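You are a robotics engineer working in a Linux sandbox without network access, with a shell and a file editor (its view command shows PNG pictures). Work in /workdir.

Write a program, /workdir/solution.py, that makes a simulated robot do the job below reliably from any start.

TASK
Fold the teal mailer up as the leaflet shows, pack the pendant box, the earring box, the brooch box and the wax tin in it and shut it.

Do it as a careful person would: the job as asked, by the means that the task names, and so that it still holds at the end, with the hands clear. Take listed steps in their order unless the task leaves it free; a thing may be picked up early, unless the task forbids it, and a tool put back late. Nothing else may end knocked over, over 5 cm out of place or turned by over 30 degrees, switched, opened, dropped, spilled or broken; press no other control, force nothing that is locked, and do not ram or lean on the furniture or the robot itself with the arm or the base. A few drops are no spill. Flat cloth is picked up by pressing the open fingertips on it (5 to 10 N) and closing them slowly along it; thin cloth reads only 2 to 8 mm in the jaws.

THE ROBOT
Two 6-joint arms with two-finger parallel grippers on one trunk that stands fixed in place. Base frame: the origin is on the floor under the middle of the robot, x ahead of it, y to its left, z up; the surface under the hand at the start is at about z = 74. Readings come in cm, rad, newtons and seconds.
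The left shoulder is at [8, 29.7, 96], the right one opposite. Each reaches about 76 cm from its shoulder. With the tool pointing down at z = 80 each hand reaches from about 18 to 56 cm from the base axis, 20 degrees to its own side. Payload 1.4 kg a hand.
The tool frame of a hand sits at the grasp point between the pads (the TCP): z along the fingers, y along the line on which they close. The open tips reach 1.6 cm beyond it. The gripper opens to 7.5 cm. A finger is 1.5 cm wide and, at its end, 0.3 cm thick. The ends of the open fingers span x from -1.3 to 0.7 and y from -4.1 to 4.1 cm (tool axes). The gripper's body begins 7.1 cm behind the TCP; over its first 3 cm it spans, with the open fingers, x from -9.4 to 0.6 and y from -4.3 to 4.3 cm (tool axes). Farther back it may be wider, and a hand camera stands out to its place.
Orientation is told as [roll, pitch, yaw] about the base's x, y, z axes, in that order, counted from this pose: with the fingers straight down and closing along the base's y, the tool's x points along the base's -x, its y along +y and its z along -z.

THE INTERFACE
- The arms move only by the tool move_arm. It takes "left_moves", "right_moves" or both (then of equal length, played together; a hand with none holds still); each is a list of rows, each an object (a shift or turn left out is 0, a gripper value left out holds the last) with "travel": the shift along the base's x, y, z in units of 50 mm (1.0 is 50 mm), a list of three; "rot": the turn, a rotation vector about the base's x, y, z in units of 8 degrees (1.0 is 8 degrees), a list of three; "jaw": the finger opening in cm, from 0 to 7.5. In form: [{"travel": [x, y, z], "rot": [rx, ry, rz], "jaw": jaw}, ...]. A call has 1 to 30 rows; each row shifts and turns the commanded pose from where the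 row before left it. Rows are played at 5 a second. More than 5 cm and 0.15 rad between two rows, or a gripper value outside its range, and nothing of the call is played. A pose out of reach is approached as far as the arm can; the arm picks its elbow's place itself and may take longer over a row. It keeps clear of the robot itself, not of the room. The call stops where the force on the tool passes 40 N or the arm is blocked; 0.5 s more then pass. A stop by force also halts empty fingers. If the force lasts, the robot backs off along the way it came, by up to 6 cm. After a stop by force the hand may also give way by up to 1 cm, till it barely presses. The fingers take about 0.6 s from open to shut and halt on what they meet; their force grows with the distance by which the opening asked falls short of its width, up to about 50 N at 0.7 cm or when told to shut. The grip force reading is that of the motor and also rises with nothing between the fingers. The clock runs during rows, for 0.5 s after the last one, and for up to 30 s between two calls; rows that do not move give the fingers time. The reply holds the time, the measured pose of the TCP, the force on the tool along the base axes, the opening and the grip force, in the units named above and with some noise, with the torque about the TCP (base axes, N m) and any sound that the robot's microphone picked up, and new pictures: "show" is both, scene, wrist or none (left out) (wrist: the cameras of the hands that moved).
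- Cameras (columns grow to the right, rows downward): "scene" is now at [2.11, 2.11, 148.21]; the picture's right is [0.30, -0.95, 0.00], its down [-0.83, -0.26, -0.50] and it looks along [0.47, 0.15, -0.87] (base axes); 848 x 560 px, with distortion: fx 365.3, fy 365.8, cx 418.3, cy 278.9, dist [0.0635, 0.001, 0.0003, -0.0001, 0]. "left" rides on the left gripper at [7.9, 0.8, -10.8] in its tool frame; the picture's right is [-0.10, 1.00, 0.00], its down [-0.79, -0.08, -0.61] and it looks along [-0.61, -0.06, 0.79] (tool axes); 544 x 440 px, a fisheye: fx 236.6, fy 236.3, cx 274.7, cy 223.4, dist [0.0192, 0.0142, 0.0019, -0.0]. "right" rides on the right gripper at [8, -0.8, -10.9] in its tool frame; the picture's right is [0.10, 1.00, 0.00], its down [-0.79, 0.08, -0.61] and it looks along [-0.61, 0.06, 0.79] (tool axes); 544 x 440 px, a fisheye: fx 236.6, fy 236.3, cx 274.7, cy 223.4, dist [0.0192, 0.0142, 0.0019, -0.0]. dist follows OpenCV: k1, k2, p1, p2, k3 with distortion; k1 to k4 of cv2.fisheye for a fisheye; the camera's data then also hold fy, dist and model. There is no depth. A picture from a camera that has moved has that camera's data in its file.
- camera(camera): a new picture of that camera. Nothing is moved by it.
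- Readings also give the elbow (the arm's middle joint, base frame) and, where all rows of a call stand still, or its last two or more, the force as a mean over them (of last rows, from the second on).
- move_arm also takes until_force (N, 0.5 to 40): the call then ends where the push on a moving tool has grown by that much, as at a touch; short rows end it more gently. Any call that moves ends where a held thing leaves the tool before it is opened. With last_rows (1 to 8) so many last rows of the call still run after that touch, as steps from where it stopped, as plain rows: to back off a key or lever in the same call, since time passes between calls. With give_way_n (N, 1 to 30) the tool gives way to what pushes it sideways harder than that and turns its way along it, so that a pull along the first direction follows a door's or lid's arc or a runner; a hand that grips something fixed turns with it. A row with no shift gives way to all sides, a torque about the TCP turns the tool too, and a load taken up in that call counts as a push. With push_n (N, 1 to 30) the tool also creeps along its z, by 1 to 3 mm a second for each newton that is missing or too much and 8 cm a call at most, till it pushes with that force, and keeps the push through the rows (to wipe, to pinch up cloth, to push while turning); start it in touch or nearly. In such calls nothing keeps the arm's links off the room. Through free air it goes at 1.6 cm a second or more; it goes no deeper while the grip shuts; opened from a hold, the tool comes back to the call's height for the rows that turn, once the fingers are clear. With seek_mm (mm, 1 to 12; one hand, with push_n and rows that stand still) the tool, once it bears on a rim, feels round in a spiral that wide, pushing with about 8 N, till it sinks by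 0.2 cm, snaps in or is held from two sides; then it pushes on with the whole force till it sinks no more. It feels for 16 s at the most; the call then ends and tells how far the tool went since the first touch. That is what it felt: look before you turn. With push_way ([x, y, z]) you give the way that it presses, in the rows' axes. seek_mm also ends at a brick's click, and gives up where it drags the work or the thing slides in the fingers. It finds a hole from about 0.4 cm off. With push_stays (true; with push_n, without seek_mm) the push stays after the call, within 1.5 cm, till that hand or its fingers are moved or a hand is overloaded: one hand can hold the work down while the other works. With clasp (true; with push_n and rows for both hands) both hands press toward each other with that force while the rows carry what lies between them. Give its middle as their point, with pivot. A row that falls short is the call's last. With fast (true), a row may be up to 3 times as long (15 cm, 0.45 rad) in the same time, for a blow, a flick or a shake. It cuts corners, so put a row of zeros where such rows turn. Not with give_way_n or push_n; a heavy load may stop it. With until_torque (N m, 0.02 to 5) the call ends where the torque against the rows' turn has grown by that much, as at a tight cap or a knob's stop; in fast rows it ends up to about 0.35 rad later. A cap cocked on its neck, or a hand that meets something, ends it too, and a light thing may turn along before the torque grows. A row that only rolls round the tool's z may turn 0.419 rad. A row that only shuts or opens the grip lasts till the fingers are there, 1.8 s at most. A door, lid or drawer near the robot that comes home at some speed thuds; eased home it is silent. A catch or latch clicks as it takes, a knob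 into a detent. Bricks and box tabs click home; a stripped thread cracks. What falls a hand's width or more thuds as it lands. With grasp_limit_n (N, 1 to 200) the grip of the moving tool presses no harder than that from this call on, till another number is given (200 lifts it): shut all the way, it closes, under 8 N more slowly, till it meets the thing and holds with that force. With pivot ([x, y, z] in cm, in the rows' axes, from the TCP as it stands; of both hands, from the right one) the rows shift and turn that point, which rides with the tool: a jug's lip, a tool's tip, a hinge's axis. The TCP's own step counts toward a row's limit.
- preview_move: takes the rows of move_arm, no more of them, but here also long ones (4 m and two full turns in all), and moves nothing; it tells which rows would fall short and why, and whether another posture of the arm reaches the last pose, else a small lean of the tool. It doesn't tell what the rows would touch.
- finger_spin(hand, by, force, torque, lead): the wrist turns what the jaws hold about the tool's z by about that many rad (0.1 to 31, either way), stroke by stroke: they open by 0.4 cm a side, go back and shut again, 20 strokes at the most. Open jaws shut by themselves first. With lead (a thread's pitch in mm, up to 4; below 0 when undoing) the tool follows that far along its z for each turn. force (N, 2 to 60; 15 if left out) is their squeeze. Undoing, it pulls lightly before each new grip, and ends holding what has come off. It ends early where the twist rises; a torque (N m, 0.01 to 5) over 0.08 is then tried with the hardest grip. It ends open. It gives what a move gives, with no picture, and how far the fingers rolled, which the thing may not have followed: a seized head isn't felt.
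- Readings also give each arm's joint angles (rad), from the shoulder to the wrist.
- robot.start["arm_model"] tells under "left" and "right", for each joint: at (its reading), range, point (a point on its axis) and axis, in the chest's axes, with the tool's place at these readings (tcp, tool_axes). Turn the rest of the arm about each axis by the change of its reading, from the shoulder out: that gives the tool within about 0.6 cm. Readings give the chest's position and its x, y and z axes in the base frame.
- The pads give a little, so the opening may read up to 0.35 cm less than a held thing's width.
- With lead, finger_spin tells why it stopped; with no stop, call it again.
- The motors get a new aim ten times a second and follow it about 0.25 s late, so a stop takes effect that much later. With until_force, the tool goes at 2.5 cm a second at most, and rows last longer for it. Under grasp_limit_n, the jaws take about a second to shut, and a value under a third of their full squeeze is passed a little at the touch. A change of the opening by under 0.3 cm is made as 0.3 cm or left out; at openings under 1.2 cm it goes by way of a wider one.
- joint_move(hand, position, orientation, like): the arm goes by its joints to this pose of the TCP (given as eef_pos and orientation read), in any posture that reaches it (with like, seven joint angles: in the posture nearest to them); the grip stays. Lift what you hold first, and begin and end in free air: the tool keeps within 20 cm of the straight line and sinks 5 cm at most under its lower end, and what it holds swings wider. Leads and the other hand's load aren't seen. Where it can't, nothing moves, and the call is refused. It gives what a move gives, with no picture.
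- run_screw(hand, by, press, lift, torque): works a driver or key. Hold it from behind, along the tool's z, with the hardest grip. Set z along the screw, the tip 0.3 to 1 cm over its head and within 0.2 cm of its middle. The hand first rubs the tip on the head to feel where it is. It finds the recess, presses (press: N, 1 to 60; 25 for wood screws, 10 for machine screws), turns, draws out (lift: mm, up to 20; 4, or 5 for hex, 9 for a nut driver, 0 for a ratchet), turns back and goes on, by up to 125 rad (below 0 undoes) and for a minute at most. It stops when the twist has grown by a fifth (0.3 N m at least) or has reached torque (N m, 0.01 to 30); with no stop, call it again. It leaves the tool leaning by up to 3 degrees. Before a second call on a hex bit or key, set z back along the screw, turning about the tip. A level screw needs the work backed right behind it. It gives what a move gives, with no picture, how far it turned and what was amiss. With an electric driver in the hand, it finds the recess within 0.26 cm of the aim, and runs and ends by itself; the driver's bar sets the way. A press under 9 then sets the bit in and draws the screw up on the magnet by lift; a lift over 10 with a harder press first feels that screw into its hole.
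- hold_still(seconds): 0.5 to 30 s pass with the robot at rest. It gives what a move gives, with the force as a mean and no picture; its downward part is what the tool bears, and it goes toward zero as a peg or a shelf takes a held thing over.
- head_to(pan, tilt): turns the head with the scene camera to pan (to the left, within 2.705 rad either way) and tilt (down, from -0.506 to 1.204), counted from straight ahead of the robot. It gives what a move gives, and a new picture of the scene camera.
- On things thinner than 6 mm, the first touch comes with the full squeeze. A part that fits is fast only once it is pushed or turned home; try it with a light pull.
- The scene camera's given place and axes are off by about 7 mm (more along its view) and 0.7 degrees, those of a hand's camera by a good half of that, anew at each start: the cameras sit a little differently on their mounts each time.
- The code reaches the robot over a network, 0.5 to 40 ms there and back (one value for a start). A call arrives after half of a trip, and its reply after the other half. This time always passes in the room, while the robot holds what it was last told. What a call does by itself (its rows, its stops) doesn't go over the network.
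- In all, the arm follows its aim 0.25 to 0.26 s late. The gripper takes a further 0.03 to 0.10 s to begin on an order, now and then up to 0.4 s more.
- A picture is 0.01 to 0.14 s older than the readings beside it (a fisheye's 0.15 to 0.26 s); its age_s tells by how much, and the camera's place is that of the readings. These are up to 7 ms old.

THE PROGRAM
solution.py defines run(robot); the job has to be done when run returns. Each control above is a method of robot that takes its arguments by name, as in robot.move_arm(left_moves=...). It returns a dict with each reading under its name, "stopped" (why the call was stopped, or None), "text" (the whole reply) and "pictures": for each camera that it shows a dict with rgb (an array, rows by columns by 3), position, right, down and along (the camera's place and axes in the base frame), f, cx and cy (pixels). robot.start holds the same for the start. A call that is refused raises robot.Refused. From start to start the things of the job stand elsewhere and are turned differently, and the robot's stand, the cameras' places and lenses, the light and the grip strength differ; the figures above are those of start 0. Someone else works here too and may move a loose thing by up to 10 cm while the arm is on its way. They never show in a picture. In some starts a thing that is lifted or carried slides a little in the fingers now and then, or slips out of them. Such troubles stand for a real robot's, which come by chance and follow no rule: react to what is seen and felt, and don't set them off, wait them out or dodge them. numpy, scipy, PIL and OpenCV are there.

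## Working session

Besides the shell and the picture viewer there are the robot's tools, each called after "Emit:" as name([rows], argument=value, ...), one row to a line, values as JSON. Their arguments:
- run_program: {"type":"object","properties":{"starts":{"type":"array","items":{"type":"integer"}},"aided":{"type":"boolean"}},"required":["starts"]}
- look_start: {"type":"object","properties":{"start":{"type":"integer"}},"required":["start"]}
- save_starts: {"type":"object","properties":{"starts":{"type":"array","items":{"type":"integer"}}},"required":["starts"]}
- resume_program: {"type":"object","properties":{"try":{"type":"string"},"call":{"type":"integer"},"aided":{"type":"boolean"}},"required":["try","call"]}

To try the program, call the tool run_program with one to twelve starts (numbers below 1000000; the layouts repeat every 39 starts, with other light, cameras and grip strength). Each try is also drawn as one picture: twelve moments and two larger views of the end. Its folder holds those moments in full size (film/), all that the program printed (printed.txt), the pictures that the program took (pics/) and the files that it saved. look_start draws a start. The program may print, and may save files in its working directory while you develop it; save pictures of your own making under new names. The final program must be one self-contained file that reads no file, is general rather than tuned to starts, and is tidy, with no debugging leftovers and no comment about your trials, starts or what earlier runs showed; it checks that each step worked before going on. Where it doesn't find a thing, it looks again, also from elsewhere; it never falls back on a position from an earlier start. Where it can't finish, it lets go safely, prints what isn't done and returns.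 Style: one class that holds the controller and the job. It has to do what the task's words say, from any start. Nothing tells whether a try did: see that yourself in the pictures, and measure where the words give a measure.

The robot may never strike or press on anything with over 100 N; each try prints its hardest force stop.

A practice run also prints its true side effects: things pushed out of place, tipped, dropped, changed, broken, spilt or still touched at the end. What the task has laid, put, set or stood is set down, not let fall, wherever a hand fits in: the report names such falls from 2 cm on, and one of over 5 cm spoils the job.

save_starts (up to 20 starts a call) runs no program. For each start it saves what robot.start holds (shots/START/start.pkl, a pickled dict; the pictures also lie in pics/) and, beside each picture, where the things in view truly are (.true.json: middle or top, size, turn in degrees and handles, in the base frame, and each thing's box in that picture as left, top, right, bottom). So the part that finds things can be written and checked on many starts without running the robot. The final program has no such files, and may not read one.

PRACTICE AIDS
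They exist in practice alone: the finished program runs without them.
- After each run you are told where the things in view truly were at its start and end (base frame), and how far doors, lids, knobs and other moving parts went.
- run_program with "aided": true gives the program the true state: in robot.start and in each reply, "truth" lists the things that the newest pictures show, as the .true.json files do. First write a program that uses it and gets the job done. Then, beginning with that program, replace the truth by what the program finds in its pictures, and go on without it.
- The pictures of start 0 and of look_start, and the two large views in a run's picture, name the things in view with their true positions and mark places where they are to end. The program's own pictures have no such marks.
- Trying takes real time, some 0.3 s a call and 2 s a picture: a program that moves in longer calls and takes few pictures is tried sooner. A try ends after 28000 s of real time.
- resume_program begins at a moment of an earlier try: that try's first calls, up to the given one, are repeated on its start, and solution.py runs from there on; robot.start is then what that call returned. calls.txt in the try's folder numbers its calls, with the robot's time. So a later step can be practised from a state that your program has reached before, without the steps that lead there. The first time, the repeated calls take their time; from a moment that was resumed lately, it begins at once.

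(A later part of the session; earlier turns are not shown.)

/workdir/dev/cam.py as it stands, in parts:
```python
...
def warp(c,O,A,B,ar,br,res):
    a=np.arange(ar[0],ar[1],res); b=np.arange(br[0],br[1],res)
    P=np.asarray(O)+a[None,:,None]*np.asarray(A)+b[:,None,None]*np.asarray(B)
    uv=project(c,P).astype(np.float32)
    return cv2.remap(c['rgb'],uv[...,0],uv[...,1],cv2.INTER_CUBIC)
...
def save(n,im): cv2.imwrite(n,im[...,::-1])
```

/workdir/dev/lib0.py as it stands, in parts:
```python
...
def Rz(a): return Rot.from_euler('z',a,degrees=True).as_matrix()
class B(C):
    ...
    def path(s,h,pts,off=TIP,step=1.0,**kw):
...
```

Emit:
resume_program(try="014_start33", call=24, aided=true)

```text
start 33: the program ran to its end; ended at 257 s after 43 calls; force stops 0; side effects: mailer is still touched; picture: runs/016_start33/film.png
truly, at the start (base frame, cm): teal mailer middle [42.1, 2.7, 74.1], turned -84.0 degrees; pendant box middle [45.8, 27.1, 74.9], turned -30.0 degrees; teal mailer inside top [42.5, 2.7, 74.3], turned -84.0 degrees; earring box middle [59.0, -16.9, 74.9], turned -66.0 degrees; brooch box middle [55.1, -24.2, 74.9], turned 57.0 degrees; wax tin middle [47.3, 19.7, 74.8], turned -55.0 degrees; teal mailer right front ear middle [35.5, -8.7, 74.1], turned to -0.0 degrees (shut 90.0, open 0.0); teal mailer right outer wall middle [43.2, -8.8, 74.1], turned to -0.0 degrees (shut 90.0, open 0.0); teal mailer front wall middle [34.4, 1.9, 74.1], turned to 0.0 degrees (shut 90.0, open 0.0); teal mailer right wall top middle [43.5, -11.7, 74.1], turned to -0.0 degrees (shut 90.0, open 0.0); teal mailer right inner wall middle [43.8, -14.6, 74.1], turned to -0.0 degrees (shut 90.0, open 0.0); teal mailer right back ear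 middle [50.8, -7.2, 74.1], turned to 0.0 degrees (shut 90.0, open 0.0); teal mailer left front ear middle [33.5, 12.6, 74.1], turned to -0.0 degrees (shut 90.0, open 0.0); teal mailer back wall middle [49.9, 3.4, 74.1], turned to -0.0 degrees (shut 90.0, open 0.0); teal mailer left outer wall middle [41.0, 14.1, 74.1], turned to -0.0 degrees (shut 90.0, open 0.0); teal mailer right lid wing middle [58.5, -5.4, 74.1], turned to 0.0 degrees (shut 90.0, open 0.0)
truly, at the end (base frame, cm): teal mailer middle [41.9, 2.3, 74.1], turned -84.0 degrees; pendant box middle [45.8, 27.1, 74.9], turned -30.0 degrees; teal mailer inside top [42.3, 2.4, 74.3], turned -84.0 degrees; earring box middle [59.0, -16.9, 74.9], turned -66.0 degrees; brooch box middle [55.1, -24.2, 74.9], turned 57.0 degrees; wax tin middle [47.3, 19.7, 74.8], turned -55.0 degrees; teal mailer left outer wall middle [40.7, 13.8, 74.2], turned to 0.1 degrees (shut 90.0, open 0.0); teal mailer left wall top middle [40.4, 16.7, 74.2], turned to -0.0 degrees (shut 90.0, open 0.0); teal mailer left back ear middle [48.4, 13.8, 74.2], turned to 0.1 degrees (shut 90.0, open 0.0); teal mailer left front ear middle [33.2, 12.2, 74.2], turned to 0.1 degrees (shut 90.0, open 0.0); teal mailer right wall top middle [43.2, -10.5, 78.1], turned to -1.1 degrees (shut 90.0, open 0.0); teal mailer right outer wall middle [43.0, -8.4, 76.0], turned to 44.8 degrees (shut 90.0, open 0.0); teal mailer right inner wall middle [43.5, -12.6, 80.1], turned to -0.6 degrees (shut 90.0, open 0.0); teal mailer left inner wall middle [40.1, 19.6, 74.2], turned to -0.0 degrees (shut 90.0, open 0.0); teal mailer back wall middle [49.7, 3.1, 74.2], turned to 0.0 degrees (shut 90.0, open 0.0); teal mailer front wall middle [34.2, 1.5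, 74.2], turned to 0.0 degrees (shut 90.0, open 0.0)
truly, parts that move: teal mailer right front ear turns from 90 (shut) to 0 (open) degrees: -0 at the start, -0 to -0 on the way, 0 at the end; teal mailer right outer wall turns from 90 (shut) to 0 (open) degrees: -0 at the start, -0 to 141.9 on the way, 44.8 at the end; teal mailer front wall turns from 90 (shut) to 0 (open) degrees: 0 at the start, 0 to 0 on the way, 0 at the end; teal mailer right wall top turns from 90 (shut) to 0 (open) degrees: -0 at the start, -1.1 to 1.4 on the way, -1.1 at the end; teal mailer right inner wall turns from 90 (shut) to 0 (open) degrees: -0 at the start, -0.6 to 1.4 on the way, -0.6 at the end; teal mailer right back ear turns from 90 (shut) to 0 (open) degrees: 0 at the start, 0 to 0 on the way, 0 at the end; teal mailer left front ear turns from 90 (shut) to 0 (open) degrees: -0 at the start, -0 to 0.1 on the way, 0.1 at the end; teal mailer back wall turns from 90 (shut) to 0 (open) degrees: -0 at the start, -0 to -0 on the way, 0 at the end
(115, 0) [-0.28 -7.3   3.84] [ 2. -2. -0.] [115.3, 1.2, 1.2] 
  rest [ -0.16 -14.05   3.23] [-2.  1.  0.] [56.4, 1.2, 1.2] 
(115, 0) [-0.25 -7.2   3.87] [-3. -2.  0.] [117.0, 1.1, 1.2] 
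  rest [ -0.21 -14.1    3.06] [-1.  1.  0.] [60.0, 1.1, 1.2] 
(115, 5) [-0.32 -7.17  3.89] [-0. -3.  0.] [117.3, 1.1, 1.2] 
  rest [ -0.31 -14.02   3.07] [-3.  1.  1.] [67.3, 1.1, 1.2] 
(115, 25) [-0.31 -7.17  3.86] [-0. -1. -0.] [118.5, 1.1, 1.1] 
  rest [ -0.32 -14.07   3.08] [-3.  1.  1.] [69.0, 1.1, 1.1] 
(138, 0) [-0.36 -6.02  2.97] [-1. -3.  2.] [138.9, 1.1, 1.1] 
  rest [ -0.37 -14.02   3.24] [-2.  1.  1.] [74.2, 1.1, 1.1] 
(138, 3) [-0.43 -5.95  3.06] [ 2. -2.  3.] [139.3, 1.1, 1.1] 
  rest [ -0.43 -14.01   3.13] [-4.  0.  0.] [80.8, 1.1, 1.1] 
(138, 10) [-0.45 -6.01  3.08] [-1. -2.  2.] [138.7, 1.1, 1.1] 
  rest [ -0.37 -14.02   3.18] [-3.  0.  1.] [82.0, 1.0, 1.1] 
(138, 25) [-0.54 -5.97  3.07] [ 0. -3.  2.] [139.2, 1.0, 1.1] 
  rest [ -0.42 -13.98   3.11] [-4.  2.  1.] [82.5, 1.0, 1.1] 
(160, 0) [-0.74 -5.73  2.71] [ 1. -9. 19.] [141.8, 1.0, 1.1] 
  rest [ -0.42 -13.97   2.98] [-2.  1.  1.] [83.3, 1.0, 1.1] 
(160, 10) [-0.79 -5.71  2.68] [ 0. -8. 19.] [141.9, 1.0, 1.1] 
  rest [ -0.5  -13.95   3.07] [-2.  1.  1.] [84.4, 1.0, 1.1] 
60s [ -0.59 -13.96   3.04] [0. 0. 0.] [84.4, 0.9, 1.0] 
('back', 60) [ -0.46 -13.21   7.79] [4. 1. 0.] [60.2, 0.3, 0.5] 
  rest [-0.5  -7.22  8.9 ] [-3. -2. -0.] [66.8, 0.3, 0.5] 
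('back', 40) [ -0.48 -15.7    5.79] [3. 1. 0.] [39.7, -0.8, -0.3] 
  rest [-0.41 -7.1   8.96] [-3. -2. -1.] [64.8, -0.8, -0.3] 
('back', 20) [ -0.53 -17.16   3.23] [1. 1. 1.] [20.6, -1.1, -0.6] 
  rest [-0.53 -7.2   9.03] [1. 1. 1.] [44.8, -1.1, -0.6]
```

```bash
cd /workdir
cat > dev/vis0.py <<'EOF'
import numpy as np, cv2
from scipy.spatial.transform import Rotation as Rot
from cam import *
def arc(c,r,a0,a1,n=6):
    return [(c[0]+r*np.cos(a),c[1]+r*np.sin(a)) for a in np.radians(np.linspace(a0,a1,n))]
HALF=[(-9.4,0)]+arc((-10.5,0),1.1,20,90,4)+[(-10.5,8.5),(-10.35,8.6),(-10.1,11),(-8.7,13.2),(-5.8,13.2),(-5.5,12.9),(-5.5,8.7),(-5.25,8.7),(-5.25,14.2),(-4.95,14.2),(-4.6,19.95),
 (4.6,19.95),(4.95,14.2),(5.25,14.2),(5.25,8.7),(5.5,8.7),(5.5,12.9),(5.8,13.2),(8.7,13.2),(10.1,11),(10.35,8.6),(10.5,7.7),(11,7.7),(11.5,9.3),(13,11),(15.3,12.1),(18.4,12.1),(19.9,7.7),(20.5,7.7),(20.5,7.2)]+arc((23.1,5.2),2,90,0)+[(25.1,0)]
def outline(H=HALF):
    H=np.array(H,float); return np.vstack([H,(H*[1,-1])[-2:0:-1]])
def samples(poly,ds=0.5):
    P=[];N=[];I=[]
    for i,(a,b) in enumerate(zip(poly,np.roll(poly,-1,0))):
        L=np.linalg.norm(b-a); n=int(L/ds)
        for k in range(n):
            P.append(a+(b-a)*(k+.5)/n); t=(b-a)/L; N.append((-t[1],t[0])); I.append(i)
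    return np.array(P),np.array(N),np.array(I)
def classes(rgb):
    f=cv2.GaussianBlur(rgb.astype(np.float32),(0,0),0.7); r,g,b=f[...,0],f[...,1],f[...,2]
    s=r+g+b+25
    teal=((g+b)/2-r)/s; wood=(r-b)/s
    return f,teal,wood
EOF
cat > /tmp/v.py <<'EOF'
import sys; sys.path.insert(0,'dev')
from vis0 import *; import pickle,json
from lib0 import Rz
rows=[]
for s in range(39):
    st=pickle.load(open(f'shots/{s}/start.pkl','rb'))
    m=[t for t in json.load(open(f'shots/{s}/pics/000_scene.true.json'))['things'] if t['name']=='teal mailer'][0]
    F=Rz(m['yaw']+90); O=np.array(m['centre'])
    o=[]
    for cam in ['scene','left','right']:
        p=st['pictures'][cam]; f,teal,wood=classes(p['rgb'])
        t=teal>0.12; w=wood>0.12
        o.append((np.median(f[t],0).round(0) if t.any() else 0,np.percentile(teal[t],[10,50]).round(2) if t.any() else 0,np.median(f[w],0).round(0),np.percentile(wood[w],[50]).round(2)))
    if s%4==0: print(s,o[0],o[2])
    p=st['pictures']['scene']
    im=warp(p,[0,0,74.1],[0,-1,0],[-1,0,0],(-50,60),(-90,-8),0.4)
    cv2.putText(im,str(s),(2,14),0,0.5,(255,255,0),1)
    for x in (20,30,40): cv2.line(im,(0,int((90-x)/0.4)),(275,int((90-x)/0.4)),(255,0,0),1)
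    cv2.line(im,(125,0),(125,300),(255,0,0),1)
    rows.append(im)
rows+= [rows[0]*0]*3
save('/tmp/a.png',np.vstack([np.hstack(rows[i*7:i*7+7]) for i in range(6)]))
EOF
python3 /tmp/v.py | sed 's/array//g'
```

```text
0 (([16., 76., 69.], dtype=float32), ([0.25, 0.3 ]), ([106.,  83.,  46.], dtype=float32), ([0.21])) (([15., 78., 72.], dtype=float32), ([0.28, 0.32]), ([98., 79., 35.], dtype=float32), ([0.22]))
4 (([26., 94., 92.], dtype=float32), ([0.24, 0.28]), ([143., 115.,  71.], dtype=float32), ([0.19])) (([28., 96., 93.], dtype=float32), ([0.24, 0.28]), ([130., 100.,  63.], dtype=float32), ([0.2]))
8 (([18., 84., 83.], dtype=float32), ([0.25, 0.31]), ([144., 118.,  76.], dtype=float32), ([0.18])) (([11., 69., 68.], dtype=float32), ([0.29, 0.33]), ([99., 82., 48.], dtype=float32), ([0.19]))
12 (([17., 80., 76.], dtype=float32), ([0.25, 0.31]), ([123.,  96.,  56.], dtype=float32), ([0.2])) (([19., 90., 88.], dtype=float32), ([0.27, 0.31]), ([113.,  89.,  46.], dtype=float32), ([0.21]))
16 (([22., 91., 93.], dtype=float32), ([0.22, 0.31]), ([148., 123.,  87.], dtype=float32), ([0.16])) (([19., 90., 94.], dtype=float32), ([0.28, 0.32]), ([131., 113.,  77.], dtype=float32), ([0.15]))
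20 (([13., 74., 72.], dtype=float32), ([0.26, 0.33]), ([120.,  97.,  56.], dtype=float32), ([0.21])) (([12., 72., 67.], dtype=float32), ([0.29, 0.33]), ([106.,  83.,  46.], dtype=float32), ([0.22]))
24 (([22., 94., 94.], dtype=float32), ([0.26, 0.3 ]), ([139., 118.,  76.], dtype=float32), ([0.17])) (([20., 90., 94.], dtype=float32), ([0.28, 0.32]), ([107.,  93.,  57.], dtype=float32), ([0.16]))
28 (([16., 82., 82.], dtype=float32), ([0.24, 0.32]), ([128., 108.,  72.], dtype=float32), ([0.17])) (([15., 82., 83.], dtype=float32), ([0.29, 0.33]), ([113.,  93.,  53.], dtype=float32), ([0.2]))
32 (([18., 80., 68.], dtype=float32), ([0.24, 0.29]), ([109.,  85.,  47.], dtype=float32), ([0.2])) (([18., 83., 73.], dtype=float32), ([0.27, 0.3 ]), ([104.,  83.,  35.], dtype=float32), ([0.25]))
36 (([18., 74., 68.], dtype=float32), ([0.23, 0.29]), ([84., 61., 29.], dtype=float32), ([0.2])) (([22., 84., 78.], dtype=float32), ([0.24, 0.29]), ([108.,  83.,  41.], dtype=float32), ([0.22]))
```

View /tmp/a.png

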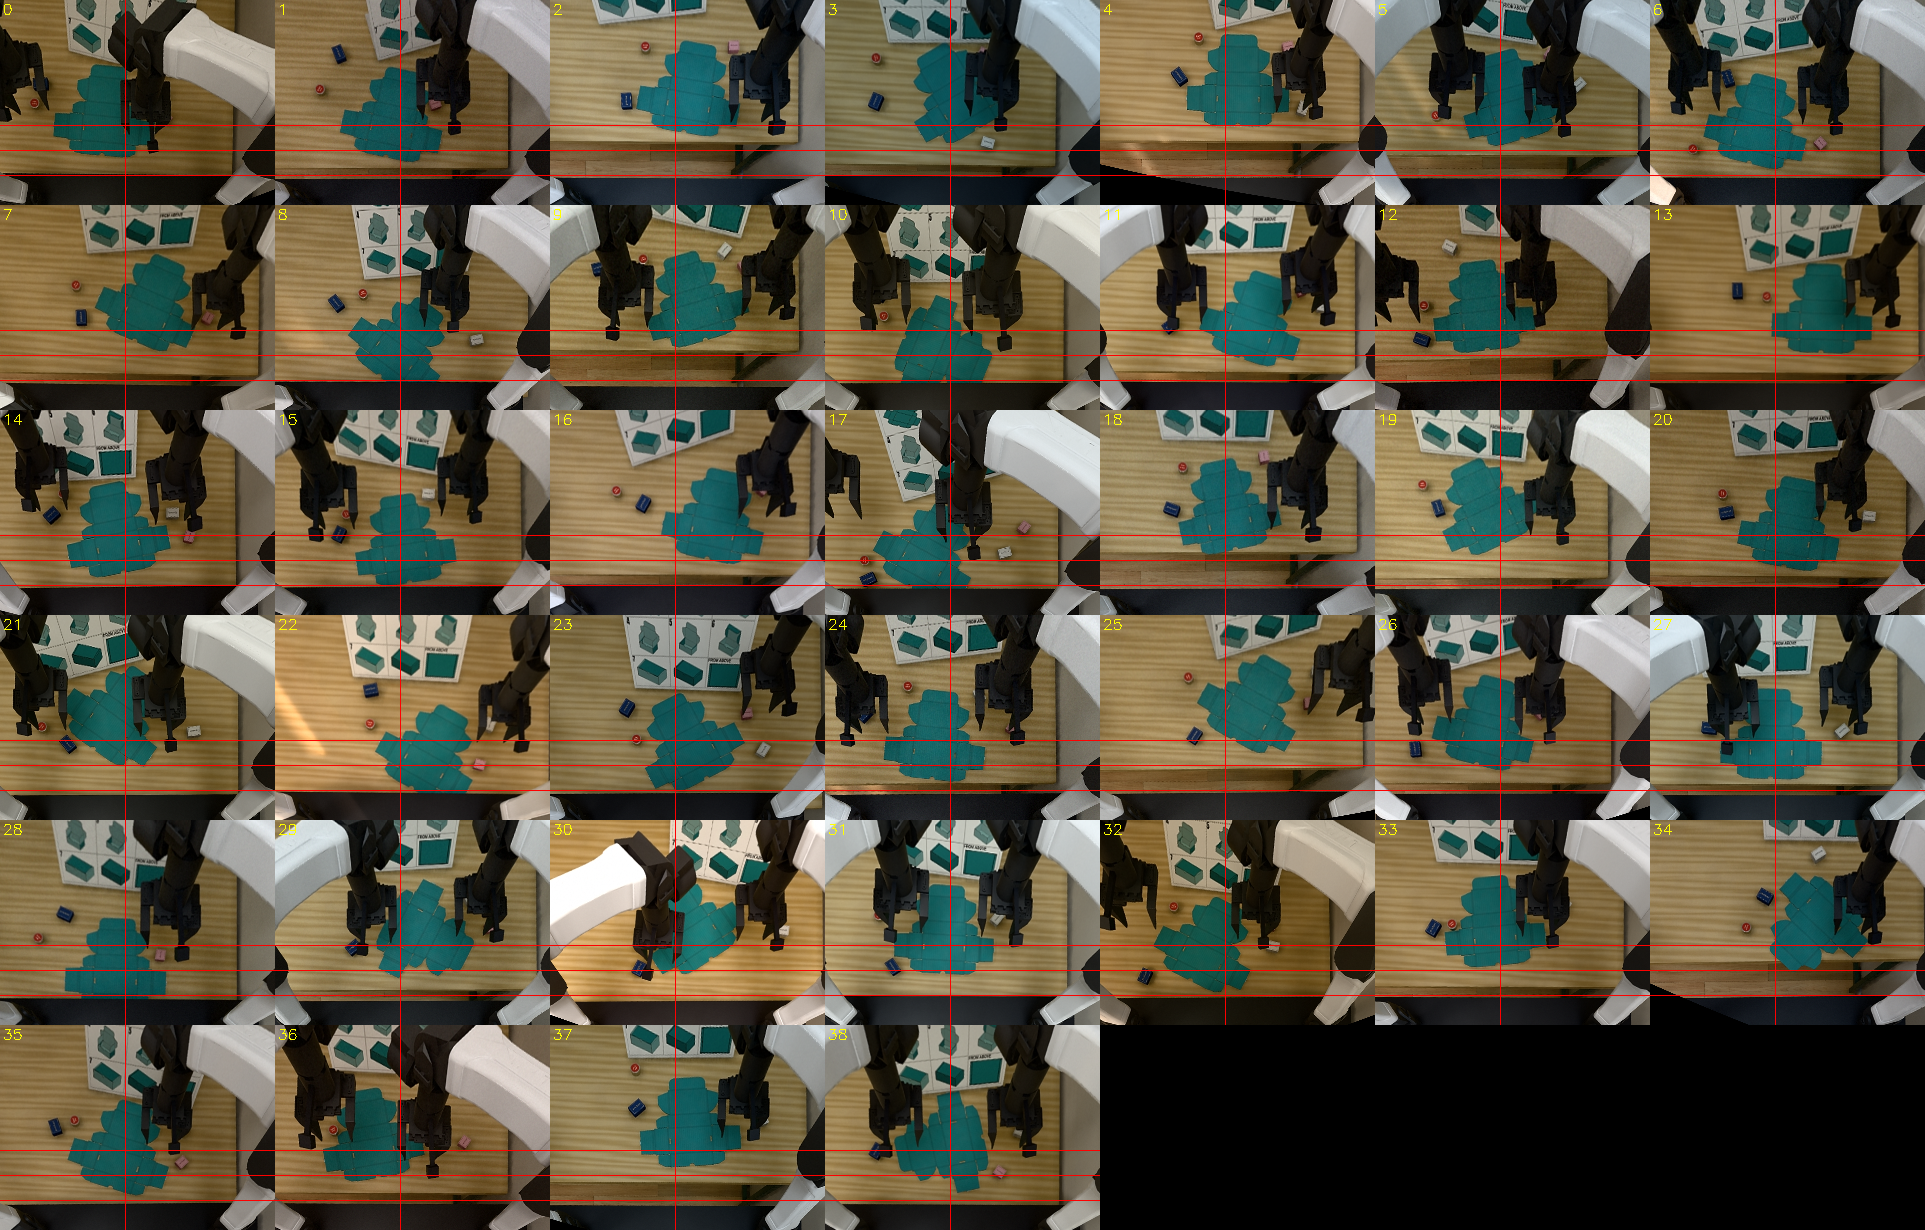

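```bash
cd /workdir; ls dev runs; cat dev/lib0.py; cat dev/cam.py; cat dev/vis0.py
```

```text
dev:
cam.py
e1.py
lib0.py
vis0.py

runs:
003_start0
004_start0
005_start0
006_start0
007_start33
008_start33
009_start33
010_start33
011_start33
012_start33
013_start33
014_start33
015_start33
016_start33
import numpy as np, pickle, json
from scipy.spatial.transform import Rotation as Rot
R0=np.diag([-1.,1,-1])
def rpy2R(o): return Rot.from_euler('xyz',o).as_matrix()@R0
def R2rpy(R): return Rot.from_matrix(R@R0).as_euler('xyz')
def ori(r=0,p=0,y=0): return rpy2R(np.radians([r,p,y]))
np.set_printoptions(precision=2,suppress=True,linewidth=200)
class C:
    def __init__(s,robot):
        s.rb=robot; s.r=robot.start; s.T={}
        s.cmd={h:s.pose(h) for h in('left','right')}
        s.upd(s.r)
    def upd(s,r):
        if 'left_eef_pos' in r: s.r=r
        for t in r.get('truth',[]): s.T[t['name'].replace('teal mailer ','')]=t
        s.last=r
        return r
    def pose(s,h): return np.array(s.r[h+'_eef_pos'],float), rpy2R(s.r[h+'_orientation'])
    def rows(s,h,p,R,n,jaw=None):
        p0,Rc=s.cmd[h]
        d=(np.array(p,float)-p0)/n; w=Rot.from_matrix(R@Rc.T).as_rotvec()/n
        row={'travel':(d/5).tolist(),'rot':(np.degrees(w)/8).tolist()}
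        if jaw is not None: row['jaw']=jaw
        s.cmd[h]=(np.array(p,float),R)
        return [row]*n
    def go(s,h,p=None,R=None,jaw=None,step=3.,n=None,**kw):
        p0,Rc=s.cmd[h]
        p=p0 if p is None else np.array(p,float); R=Rc if R is None else R
        if n is None: n=int(max(1,np.ceil(np.linalg.norm(p-p0)/step),np.ceil(Rot.from_matrix(R@Rc.T).magnitude()/0.13)))
        rows=s.rows(h,p,R,n,jaw)
        return s.upd(s.rb.move_arm(**{h+'_moves':rows},**kw))
    def jm(s,h,p,R):
        r=s.upd(s.rb.joint_move(hand=h,position=list(map(float,p)),orientation=R2rpy(R).tolist()))
        s.cmd[h]=(np.array(p,float),R); return r
    def st(s,h,tag=''):
        r=s.r
        ex=[l for l in r['text'].split('\n') if not any(l.startswith(k) for k in ('t:','left_','right_','chest','head','left joints','right joints'))]
        print(tag,h[0],'t',r['t'],'cmd',s.cmd[h][0],'at',np.array(r[h+'_eef_pos']),np.degrees(r[h+'_orientation']).round(1),'F',r[h+'_force'],'gap',r[h+'_finger_gap'],r['stopped'] or '',ex or '')
TIP=np.array([0.2,0,1.6])
def Rx(a): return Rot.from_euler('x',a,degrees=True).as_matrix()
def Ry(a): return Rot.from_euler('y',a,degrees=True).as_matrix()
def Rz(a): return Rot.from_euler('z',a,degrees=True).as_matrix()
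class B(C):
    """blank frame helpers"""
    def frame(s):
        m=s.T['teal mailer']; s.O=np.array([m['centre'][0],m['centre'][1],74.0]); s.F=Rz(m['yaw']+90)
    def tcp(s,tip,Rb,off=TIP):
        R=s.F@Rb; return s.O+s.F@np.array(tip,float)-R@off,R
    def tip(s,h,tip,Rb=None,off=TIP,**kw):
        if Rb is None: Rb=s.F.T@s.cmd[h][1]
        p,R=s.tcp(tip,Rb,off); return s.go(h,p,R,**kw)
    def path(s,h,pts,off=TIP,step=1.0,**kw):
        rows=[]
        for q in pts:
            tip,Rb=q[0],q[1]; jaw=q[2] if len(q)>2 else None
            p,R=s.tcp(tip,Rb,off); p0,Rc=s.cmd[h]
            n=int(max(1,np.ceil(np.linalg.norm(p-p0)/step-1e-6),np.ceil(Rot.from_matrix(R@Rc.T).magnitude()/0.13)))
            rows+=s.rows(h,p,R,n,jaw)
        for i in range(0,len(rows),30): r=s.upd(s.rb.move_arm(**{h+'_moves':rows[i:i+30]},**kw))
        return r
    def attip(s,h,off=TIP):
        p,R=s.pose(h); return s.F.T@(p+R@off-s.O)
    def show(s,h,tag='',names=()):
        r=s.r; p,R=s.cmd[h]
        ex=[l for l in r['text'].split('\n') if not any(l.startswith(k) for k in ('t:','left_','right_','chest','head','left joints','right joints'))]
        print(tag,h[0],'cmd',s.F.T@(p+R@TIP-s.O),'at',s.attip(h),'F',(s.F.T@r[h+'_force']).round(0),{n:s.T[n].get('now',s.T[n].get('centre')) for n in names if n in s.T},[e[:110] for e in ex] or '')
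    def pic(s,cam='scene'): return s.upd(s.rb.camera(camera=cam))
    def touch(s,h,depth=1.5,f=3):
        p0,R=s.cmd[h]
        r=s.go(h,p0+[0,0,-depth],R,n=int(depth/0.25),until_force=f)
        p=s.pose(h)[0]; s.cmd[h]=(np.array([p0[0],p0[1],p[2]]),R) if r['stopped'] else s.cmd[h]
        return r
    def ctip(s,h,off=TIP):
        p,R=s.cmd[h]; return s.F.T@(p+R@off-s.O)
import numpy as np, cv2
def project(c,P):
    P=np.asarray(P,float)
    d=P-np.asarray(c['position']); x=d@np.asarray(c['right']); y=d@np.asarray(c['down']); z=d@np.asarray(c['along'])
    k=c['dist']
    if c['model']=='fisheye':
        r=np.hypot(x,y); th=np.arctan2(r,z); t2=th*th
        s=th*(1+t2*(k[0]+t2*(k[1]+t2*(k[2]+t2*k[3]))))/np.maximum(r,1e-9)
        a,b=x*s,y*s
    else:
        x=x/z;y=y/z;r2=x*x+y*y; s=1+r2*(k[0]+r2*(k[1]+r2*k[4]))
        a=x*s+2*k[2]*x*y+k[3]*(r2+2*x*x); b=y*s+k[2]*(r2+2*y*y)+2*k[3]*x*y
    return np.stack([c['cx']+c['f']*a,c['cy']+c['fy']*b],-1)
def warp(c,O,A,B,ar,br,res):
    a=np.arange(ar[0],ar[1],res); b=np.arange(br[0],br[1],res)
    P=np.asarray(O)+a[None,:,None]*np.asarray(A)+b[:,None,None]*np.asarray(B)
    uv=project(c,P).astype(np.float32)
    return cv2.remap(c['rgb'],uv[...,0],uv[...,1],cv2.INTER_CUBIC)
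def grid(im,ar,br,res,step=1,col=(255,0,0)):
    ov=im.copy()
    for a in np.arange(np.ceil(ar[0]),ar[1],step):
        x=int(round((a-ar[0])/res)); cv2.line(ov,(x,0),(x,im.shape[0]),col,1)
    for b in np.arange(np.ceil(br[0]),br[1],step):
        y=int(round((b-br[0])/res)); cv2.line(ov,(0,y),(im.shape[1],y),col,1)
    im=cv2.addWeighted(im,0.8,ov,0.2,0)
    for a in np.arange(np.ceil(ar[0]),ar[1],step):
        cv2.putText(im,'%d'%a,(int((a-ar[0])/res)-6,12),0,0.35,(255,255,0),1)
    for b in np.arange(np.ceil(br[0]),br[1],step):
        cv2.putText(im,'%d'%b,(0,int((b-br[0])/res)+4),0,0.35,(255,255,0),1)
    return im
def gam(im,g=0.55): return (255*(im/255.)**g).astype(np.uint8)
def save(n,im): cv2.imwrite(n,im[...,::-1])
import numpy as np, cv2
from scipy.spatial.transform import Rotation as Rot
from cam import *
def arc(c,r,a0,a1,n=6):
    return [(c[0]+r*np.cos(a),c[1]+r*np.sin(a)) for a in np.radians(np.linspace(a0,a1,n))]
HALF=[(-9.4,0)]+arc((-10.5,0),1.1,20,90,4)+[(-10.5,8.5),(-10.35,8.6),(-10.1,11),(-8.7,13.2),(-5.8,13.2),(-5.5,12.9),(-5.5,8.7),(-5.25,8.7),(-5.25,14.2),(-4.95,14.2),(-4.6,19.95),
 (4.6,19.95),(4.95,14.2),(5.25,14.2),(5.25,8.7),(5.5,8.7),(5.5,12.9),(5.8,13.2),(8.7,13.2),(10.1,11),(10.35,8.6),(10.5,7.7),(11,7.7),(11.5,9.3),(13,11),(15.3,12.1),(18.4,12.1),(19.9,7.7),(20.5,7.7),(20.5,7.2)]+arc((23.1,5.2),2,90,0)+[(25.1,0)]
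def outline(H=HALF):
    H=np.array(H,float); return np.vstack([H,(H*[1,-1])[-2:0:-1]])
def samples(poly,ds=0.5):
    P=[];N=[];I=[]
    for i,(a,b) in enumerate(zip(poly,np.roll(poly,-1,0))):
        L=np.linalg.norm(b-a); n=int(L/ds)
        for k in range(n):
            P.append(a+(b-a)*(k+.5)/n); t=(b-a)/L; N.append((-t[1],t[0])); I.append(i)
    return np.array(P),np.array(N),np.array(I)
def classes(rgb):
    f=cv2.GaussianBlur(rgb.astype(np.float32),(0,0),0.7); r,g,b=f[...,0],f[...,1],f[...,2]
    s=r+g+b+25
    teal=((g+b)/2-r)/s; wood=(r-b)/s
    return f,teal,wood
```

View /workdir/start0/pics/000_scene.png

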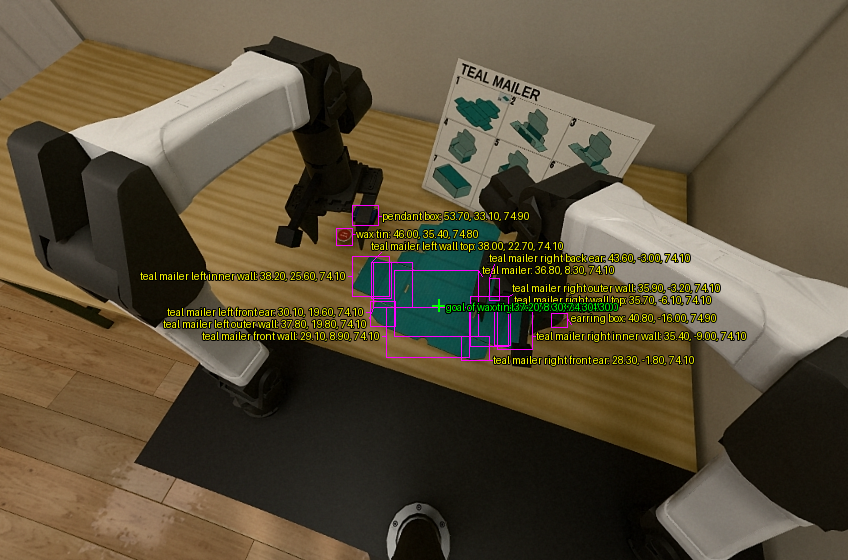

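```bash
cd /workdir; python -c "
import pickle,json
s=pickle.load(open('shots/33/start.pkl','rb'))
print([k for k in s.keys()])
print(json.dumps(s['arm_model'])[:2600])
print({k:v for k,v in s['pictures']['left'].items() if k!='rgb'})
print(s['text'][:1200])
t=json.load(open('shots/33/pics/000_scene.true.json'))
for x in t['things'][:16]: print({k:v for k,v in x.items() if k in('name','centre','yaw','size','pivot')})
"
```

```text
['stopped', 'text', 't', 'left_eef_pos', 'left_orientation', 'left_force', 'left_wrist_torque', 'left_finger_gap', 'left_gripper_force', 'left_joint angles', 'left_elbow', 'right_eef_pos', 'right_orientation', 'right_force', 'right_wrist_torque', 'right_finger_gap', 'right_gripper_force', 'right_joint angles', 'right_elbow', 'chest position', 'chest axes', 'head pan, tilt', 'pictures', 'arm_model']
{"left": {"at": [-0.61715, 0.07732, 0.0, 1.64794, 1.41215, 1.57813, -0.61453], "range": [[-2.58309, 3.01942], [-1.53589, 2.05949], [0.0, 0.0], [0.03491, 3.05433], [-1.53589, 1.53589], [0.03491, 3.10669], [-2.05949, 2.05949]], "point": [[6.0, 30.0, -4.09], [7.63, 31.16, 0.0], [7.63, 31.16, 0.0], [9.29, 32.33, 26.32], [29.79, 46.88, 28.48], [33.04, 49.18, 21.1], [29.81, 46.93, 17.55]], "axis": [[0.0, 0.0, -1.0], [-0.5787, 0.8156, 0.0], [0.0, 0.0, 0.0], [-0.5787, 0.8156, 0.0], [-0.5787, 0.8156, 0.0], [0.8156, 0.5786, 0.0043], [0.0007, -0.0084, 1.0]], "slides": [false, false, false, false, false, false, false], "tcp": [25.4, 47.02, 4.46], "tool_axes": [[-1.0, -0.0026, 0.0007], [-0.0026, 1.0, 0.0084], [-0.0007, 0.0084, -1.0]]}, "right": {"at": [0.58678, 0.3557, 0.0, 1.42576, 1.35752, 1.56748, 0.58451], "range": [[-2.58309, 3.01942], [-1.53589, 2.05949], [0.0, 0.0], [0.03491, 3.05433], [-1.53589, 1.53589], [0.03491, 3.10669], [-2.05949, 2.05949]], "point":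 [[6.0, -30.0, -4.09], [7.66, -28.89, 0.0], [7.66, -28.89, 0.0], [15.32, -23.8, 24.75], [36.32, -9.84, 25.49], [39.62, -7.65, 18.1], [36.33, -9.82, 14.56]], "axis": [[0.0, 0.0, 1.0], [-0.5536, 0.8328, 0.0], [0.0, 0.0, 0.0], [-0.5536, 0.8328, 0.0], [-0.5536, 0.8328, 0.0], [-0.8328, -0.5536, -0.0026], [0.0003, 0.0042, -1.0]], "slides": [false, false, false, false, false, false, false], "tcp": [31.94, -9.77, 1.46], "tool_axes": [[-1.0, -0.0022, -0.0003], [-0.0022, 1.0, 0.0042], [0.0003, 0.0042, -1.0]]}}
{'position': array([ 17.52,  47.69, 111.43]), 'right': array([0.0955, 0.9954, 0.0091]), 'down': array([ 0.7868, -0.081 ,  0.612 ]), 'along': array([ 0.6099, -0.0512, -0.7909]), 'f': 236.6, 'cx': 274.7, 'cy': 223.4, 'fy': 236.3, 'dist': array([ 0.0192,  0.0142,  0.0019, -0.    ]), 'model': 'fisheye', 'age_s': 0.209}
t: 0.0
left_eef_pos: [25.4, 47.03, 100.47]
left_orientation: [0.009, 0.0, 0.003]
left_force: [0.4, -0.2, 0.1]
left_wrist_torque: [0.01, -0.01, 0.0]
left_finger_gap: 7.5
left_gripper_force: 0.0
left_joint angles: [-0.618, 0.077, 0.0, 1.648, 1.412, 1.578, -0.614]
left_elbow: [9.31, 32.31, 122.29]
right_eef_pos: [31.93, -9.77, 97.46]
right_orientation: [0.004, 0.0, 0.002]
right_force: [-0.2, -0.5, 0.0]
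right_wrist_torque: [-0.01, -0.03, -0.01]
right_finger_gap: 7.5
right_gripper_force: 0.0
right_joint angles: [0.586, 0.356, 0.0, 1.426, 1.358, 1.567, 0.585]
right_elbow: [15.31, -23.8, 120.71]
chest position: [0.02, 0.0, 95.99]
chest axes: [[1.0, 0.0, 0.0], [0.0, 1.0, 0.0], [0.0, 0.0, 1.0]]
head pan, tilt: [0.045, 1.025]
{'name': 'teal mailer', 'centre': [42.1, 2.7, 74.1], 'size': [17.6, 10.3, 0.3], 'yaw': -84.0}
{'name': 'pendant box', 'centre': [45.8, 27.1, 74.9], 'size': [5.6, 4.0, 1.8], 'yaw': -30.0}
{'name': 'teal mailer inside', 'size': [13.2, 7.6], 'yaw': -84.0}
{'name': 'earring box', 'centre': [59.0, -16.9, 74.9], 'size': [4.0, 3.6, 1.8], 'yaw': -66.0}
{'name': 'brooch box', 'centre': [55.1, -24.2, 74.9], 'size': [4.8, 3.6, 1.8], 'yaw': 57.0}
{'name': 'wax tin', 'centre': [47.3, 19.7, 74.8], 'size': [3.8, 3.8, 1.7], 'yaw': -55.0}
{'name': 'teal mailer right front ear', 'centre': [35.5, -8.7, 74.1], 'pivot': [35.1, -6.5, 74.1]}
{'name': 'teal mailer right outer wall', 'centre': [43.2, -8.8, 74.1], 'pivot': [43.0, -6.1, 74.1]}
{'name': 'teal mailer front wall', 'centre': [34.4, 1.9, 74.1], 'pivot': [37.0, 2.2, 74.1]}
{'name': 'teal mailer right wall top', 'centre': [43.5, -11.7, 74.1], 'pivot': [43.5, -11.4, 74.1]}
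{'name': 'teal mailer right inner wall', 'centre': [43.8, -14.6, 74.1], 'pivot': [43.5, -12.1, 74.1]}
{'name': 'teal mailer right back ear', 'centre': [50.8, -7.2, 74.1], 'pivot': [50.8, -5.0, 74.1]}
{'name': 'teal mailer left front ear', 'centre': [33.5, 12.6, 74.1], 'pivot': [33.5, 10.4, 74.1]}
{'name': 'teal mailer back wall', 'centre': [49.9, 3.4, 74.1], 'pivot': [47.2, 3.2, 74.1]}
{'name': 'teal mailer left outer wall', 'centre': [41.0, 14.1, 74.1], 'pivot': [41.3, 11.5, 74.1]}
{'name': 'teal mailer right lid wing', 'centre': [58.5, -5.4, 74.1], 'pivot': [58.1, -3.5, 74.1]}
```

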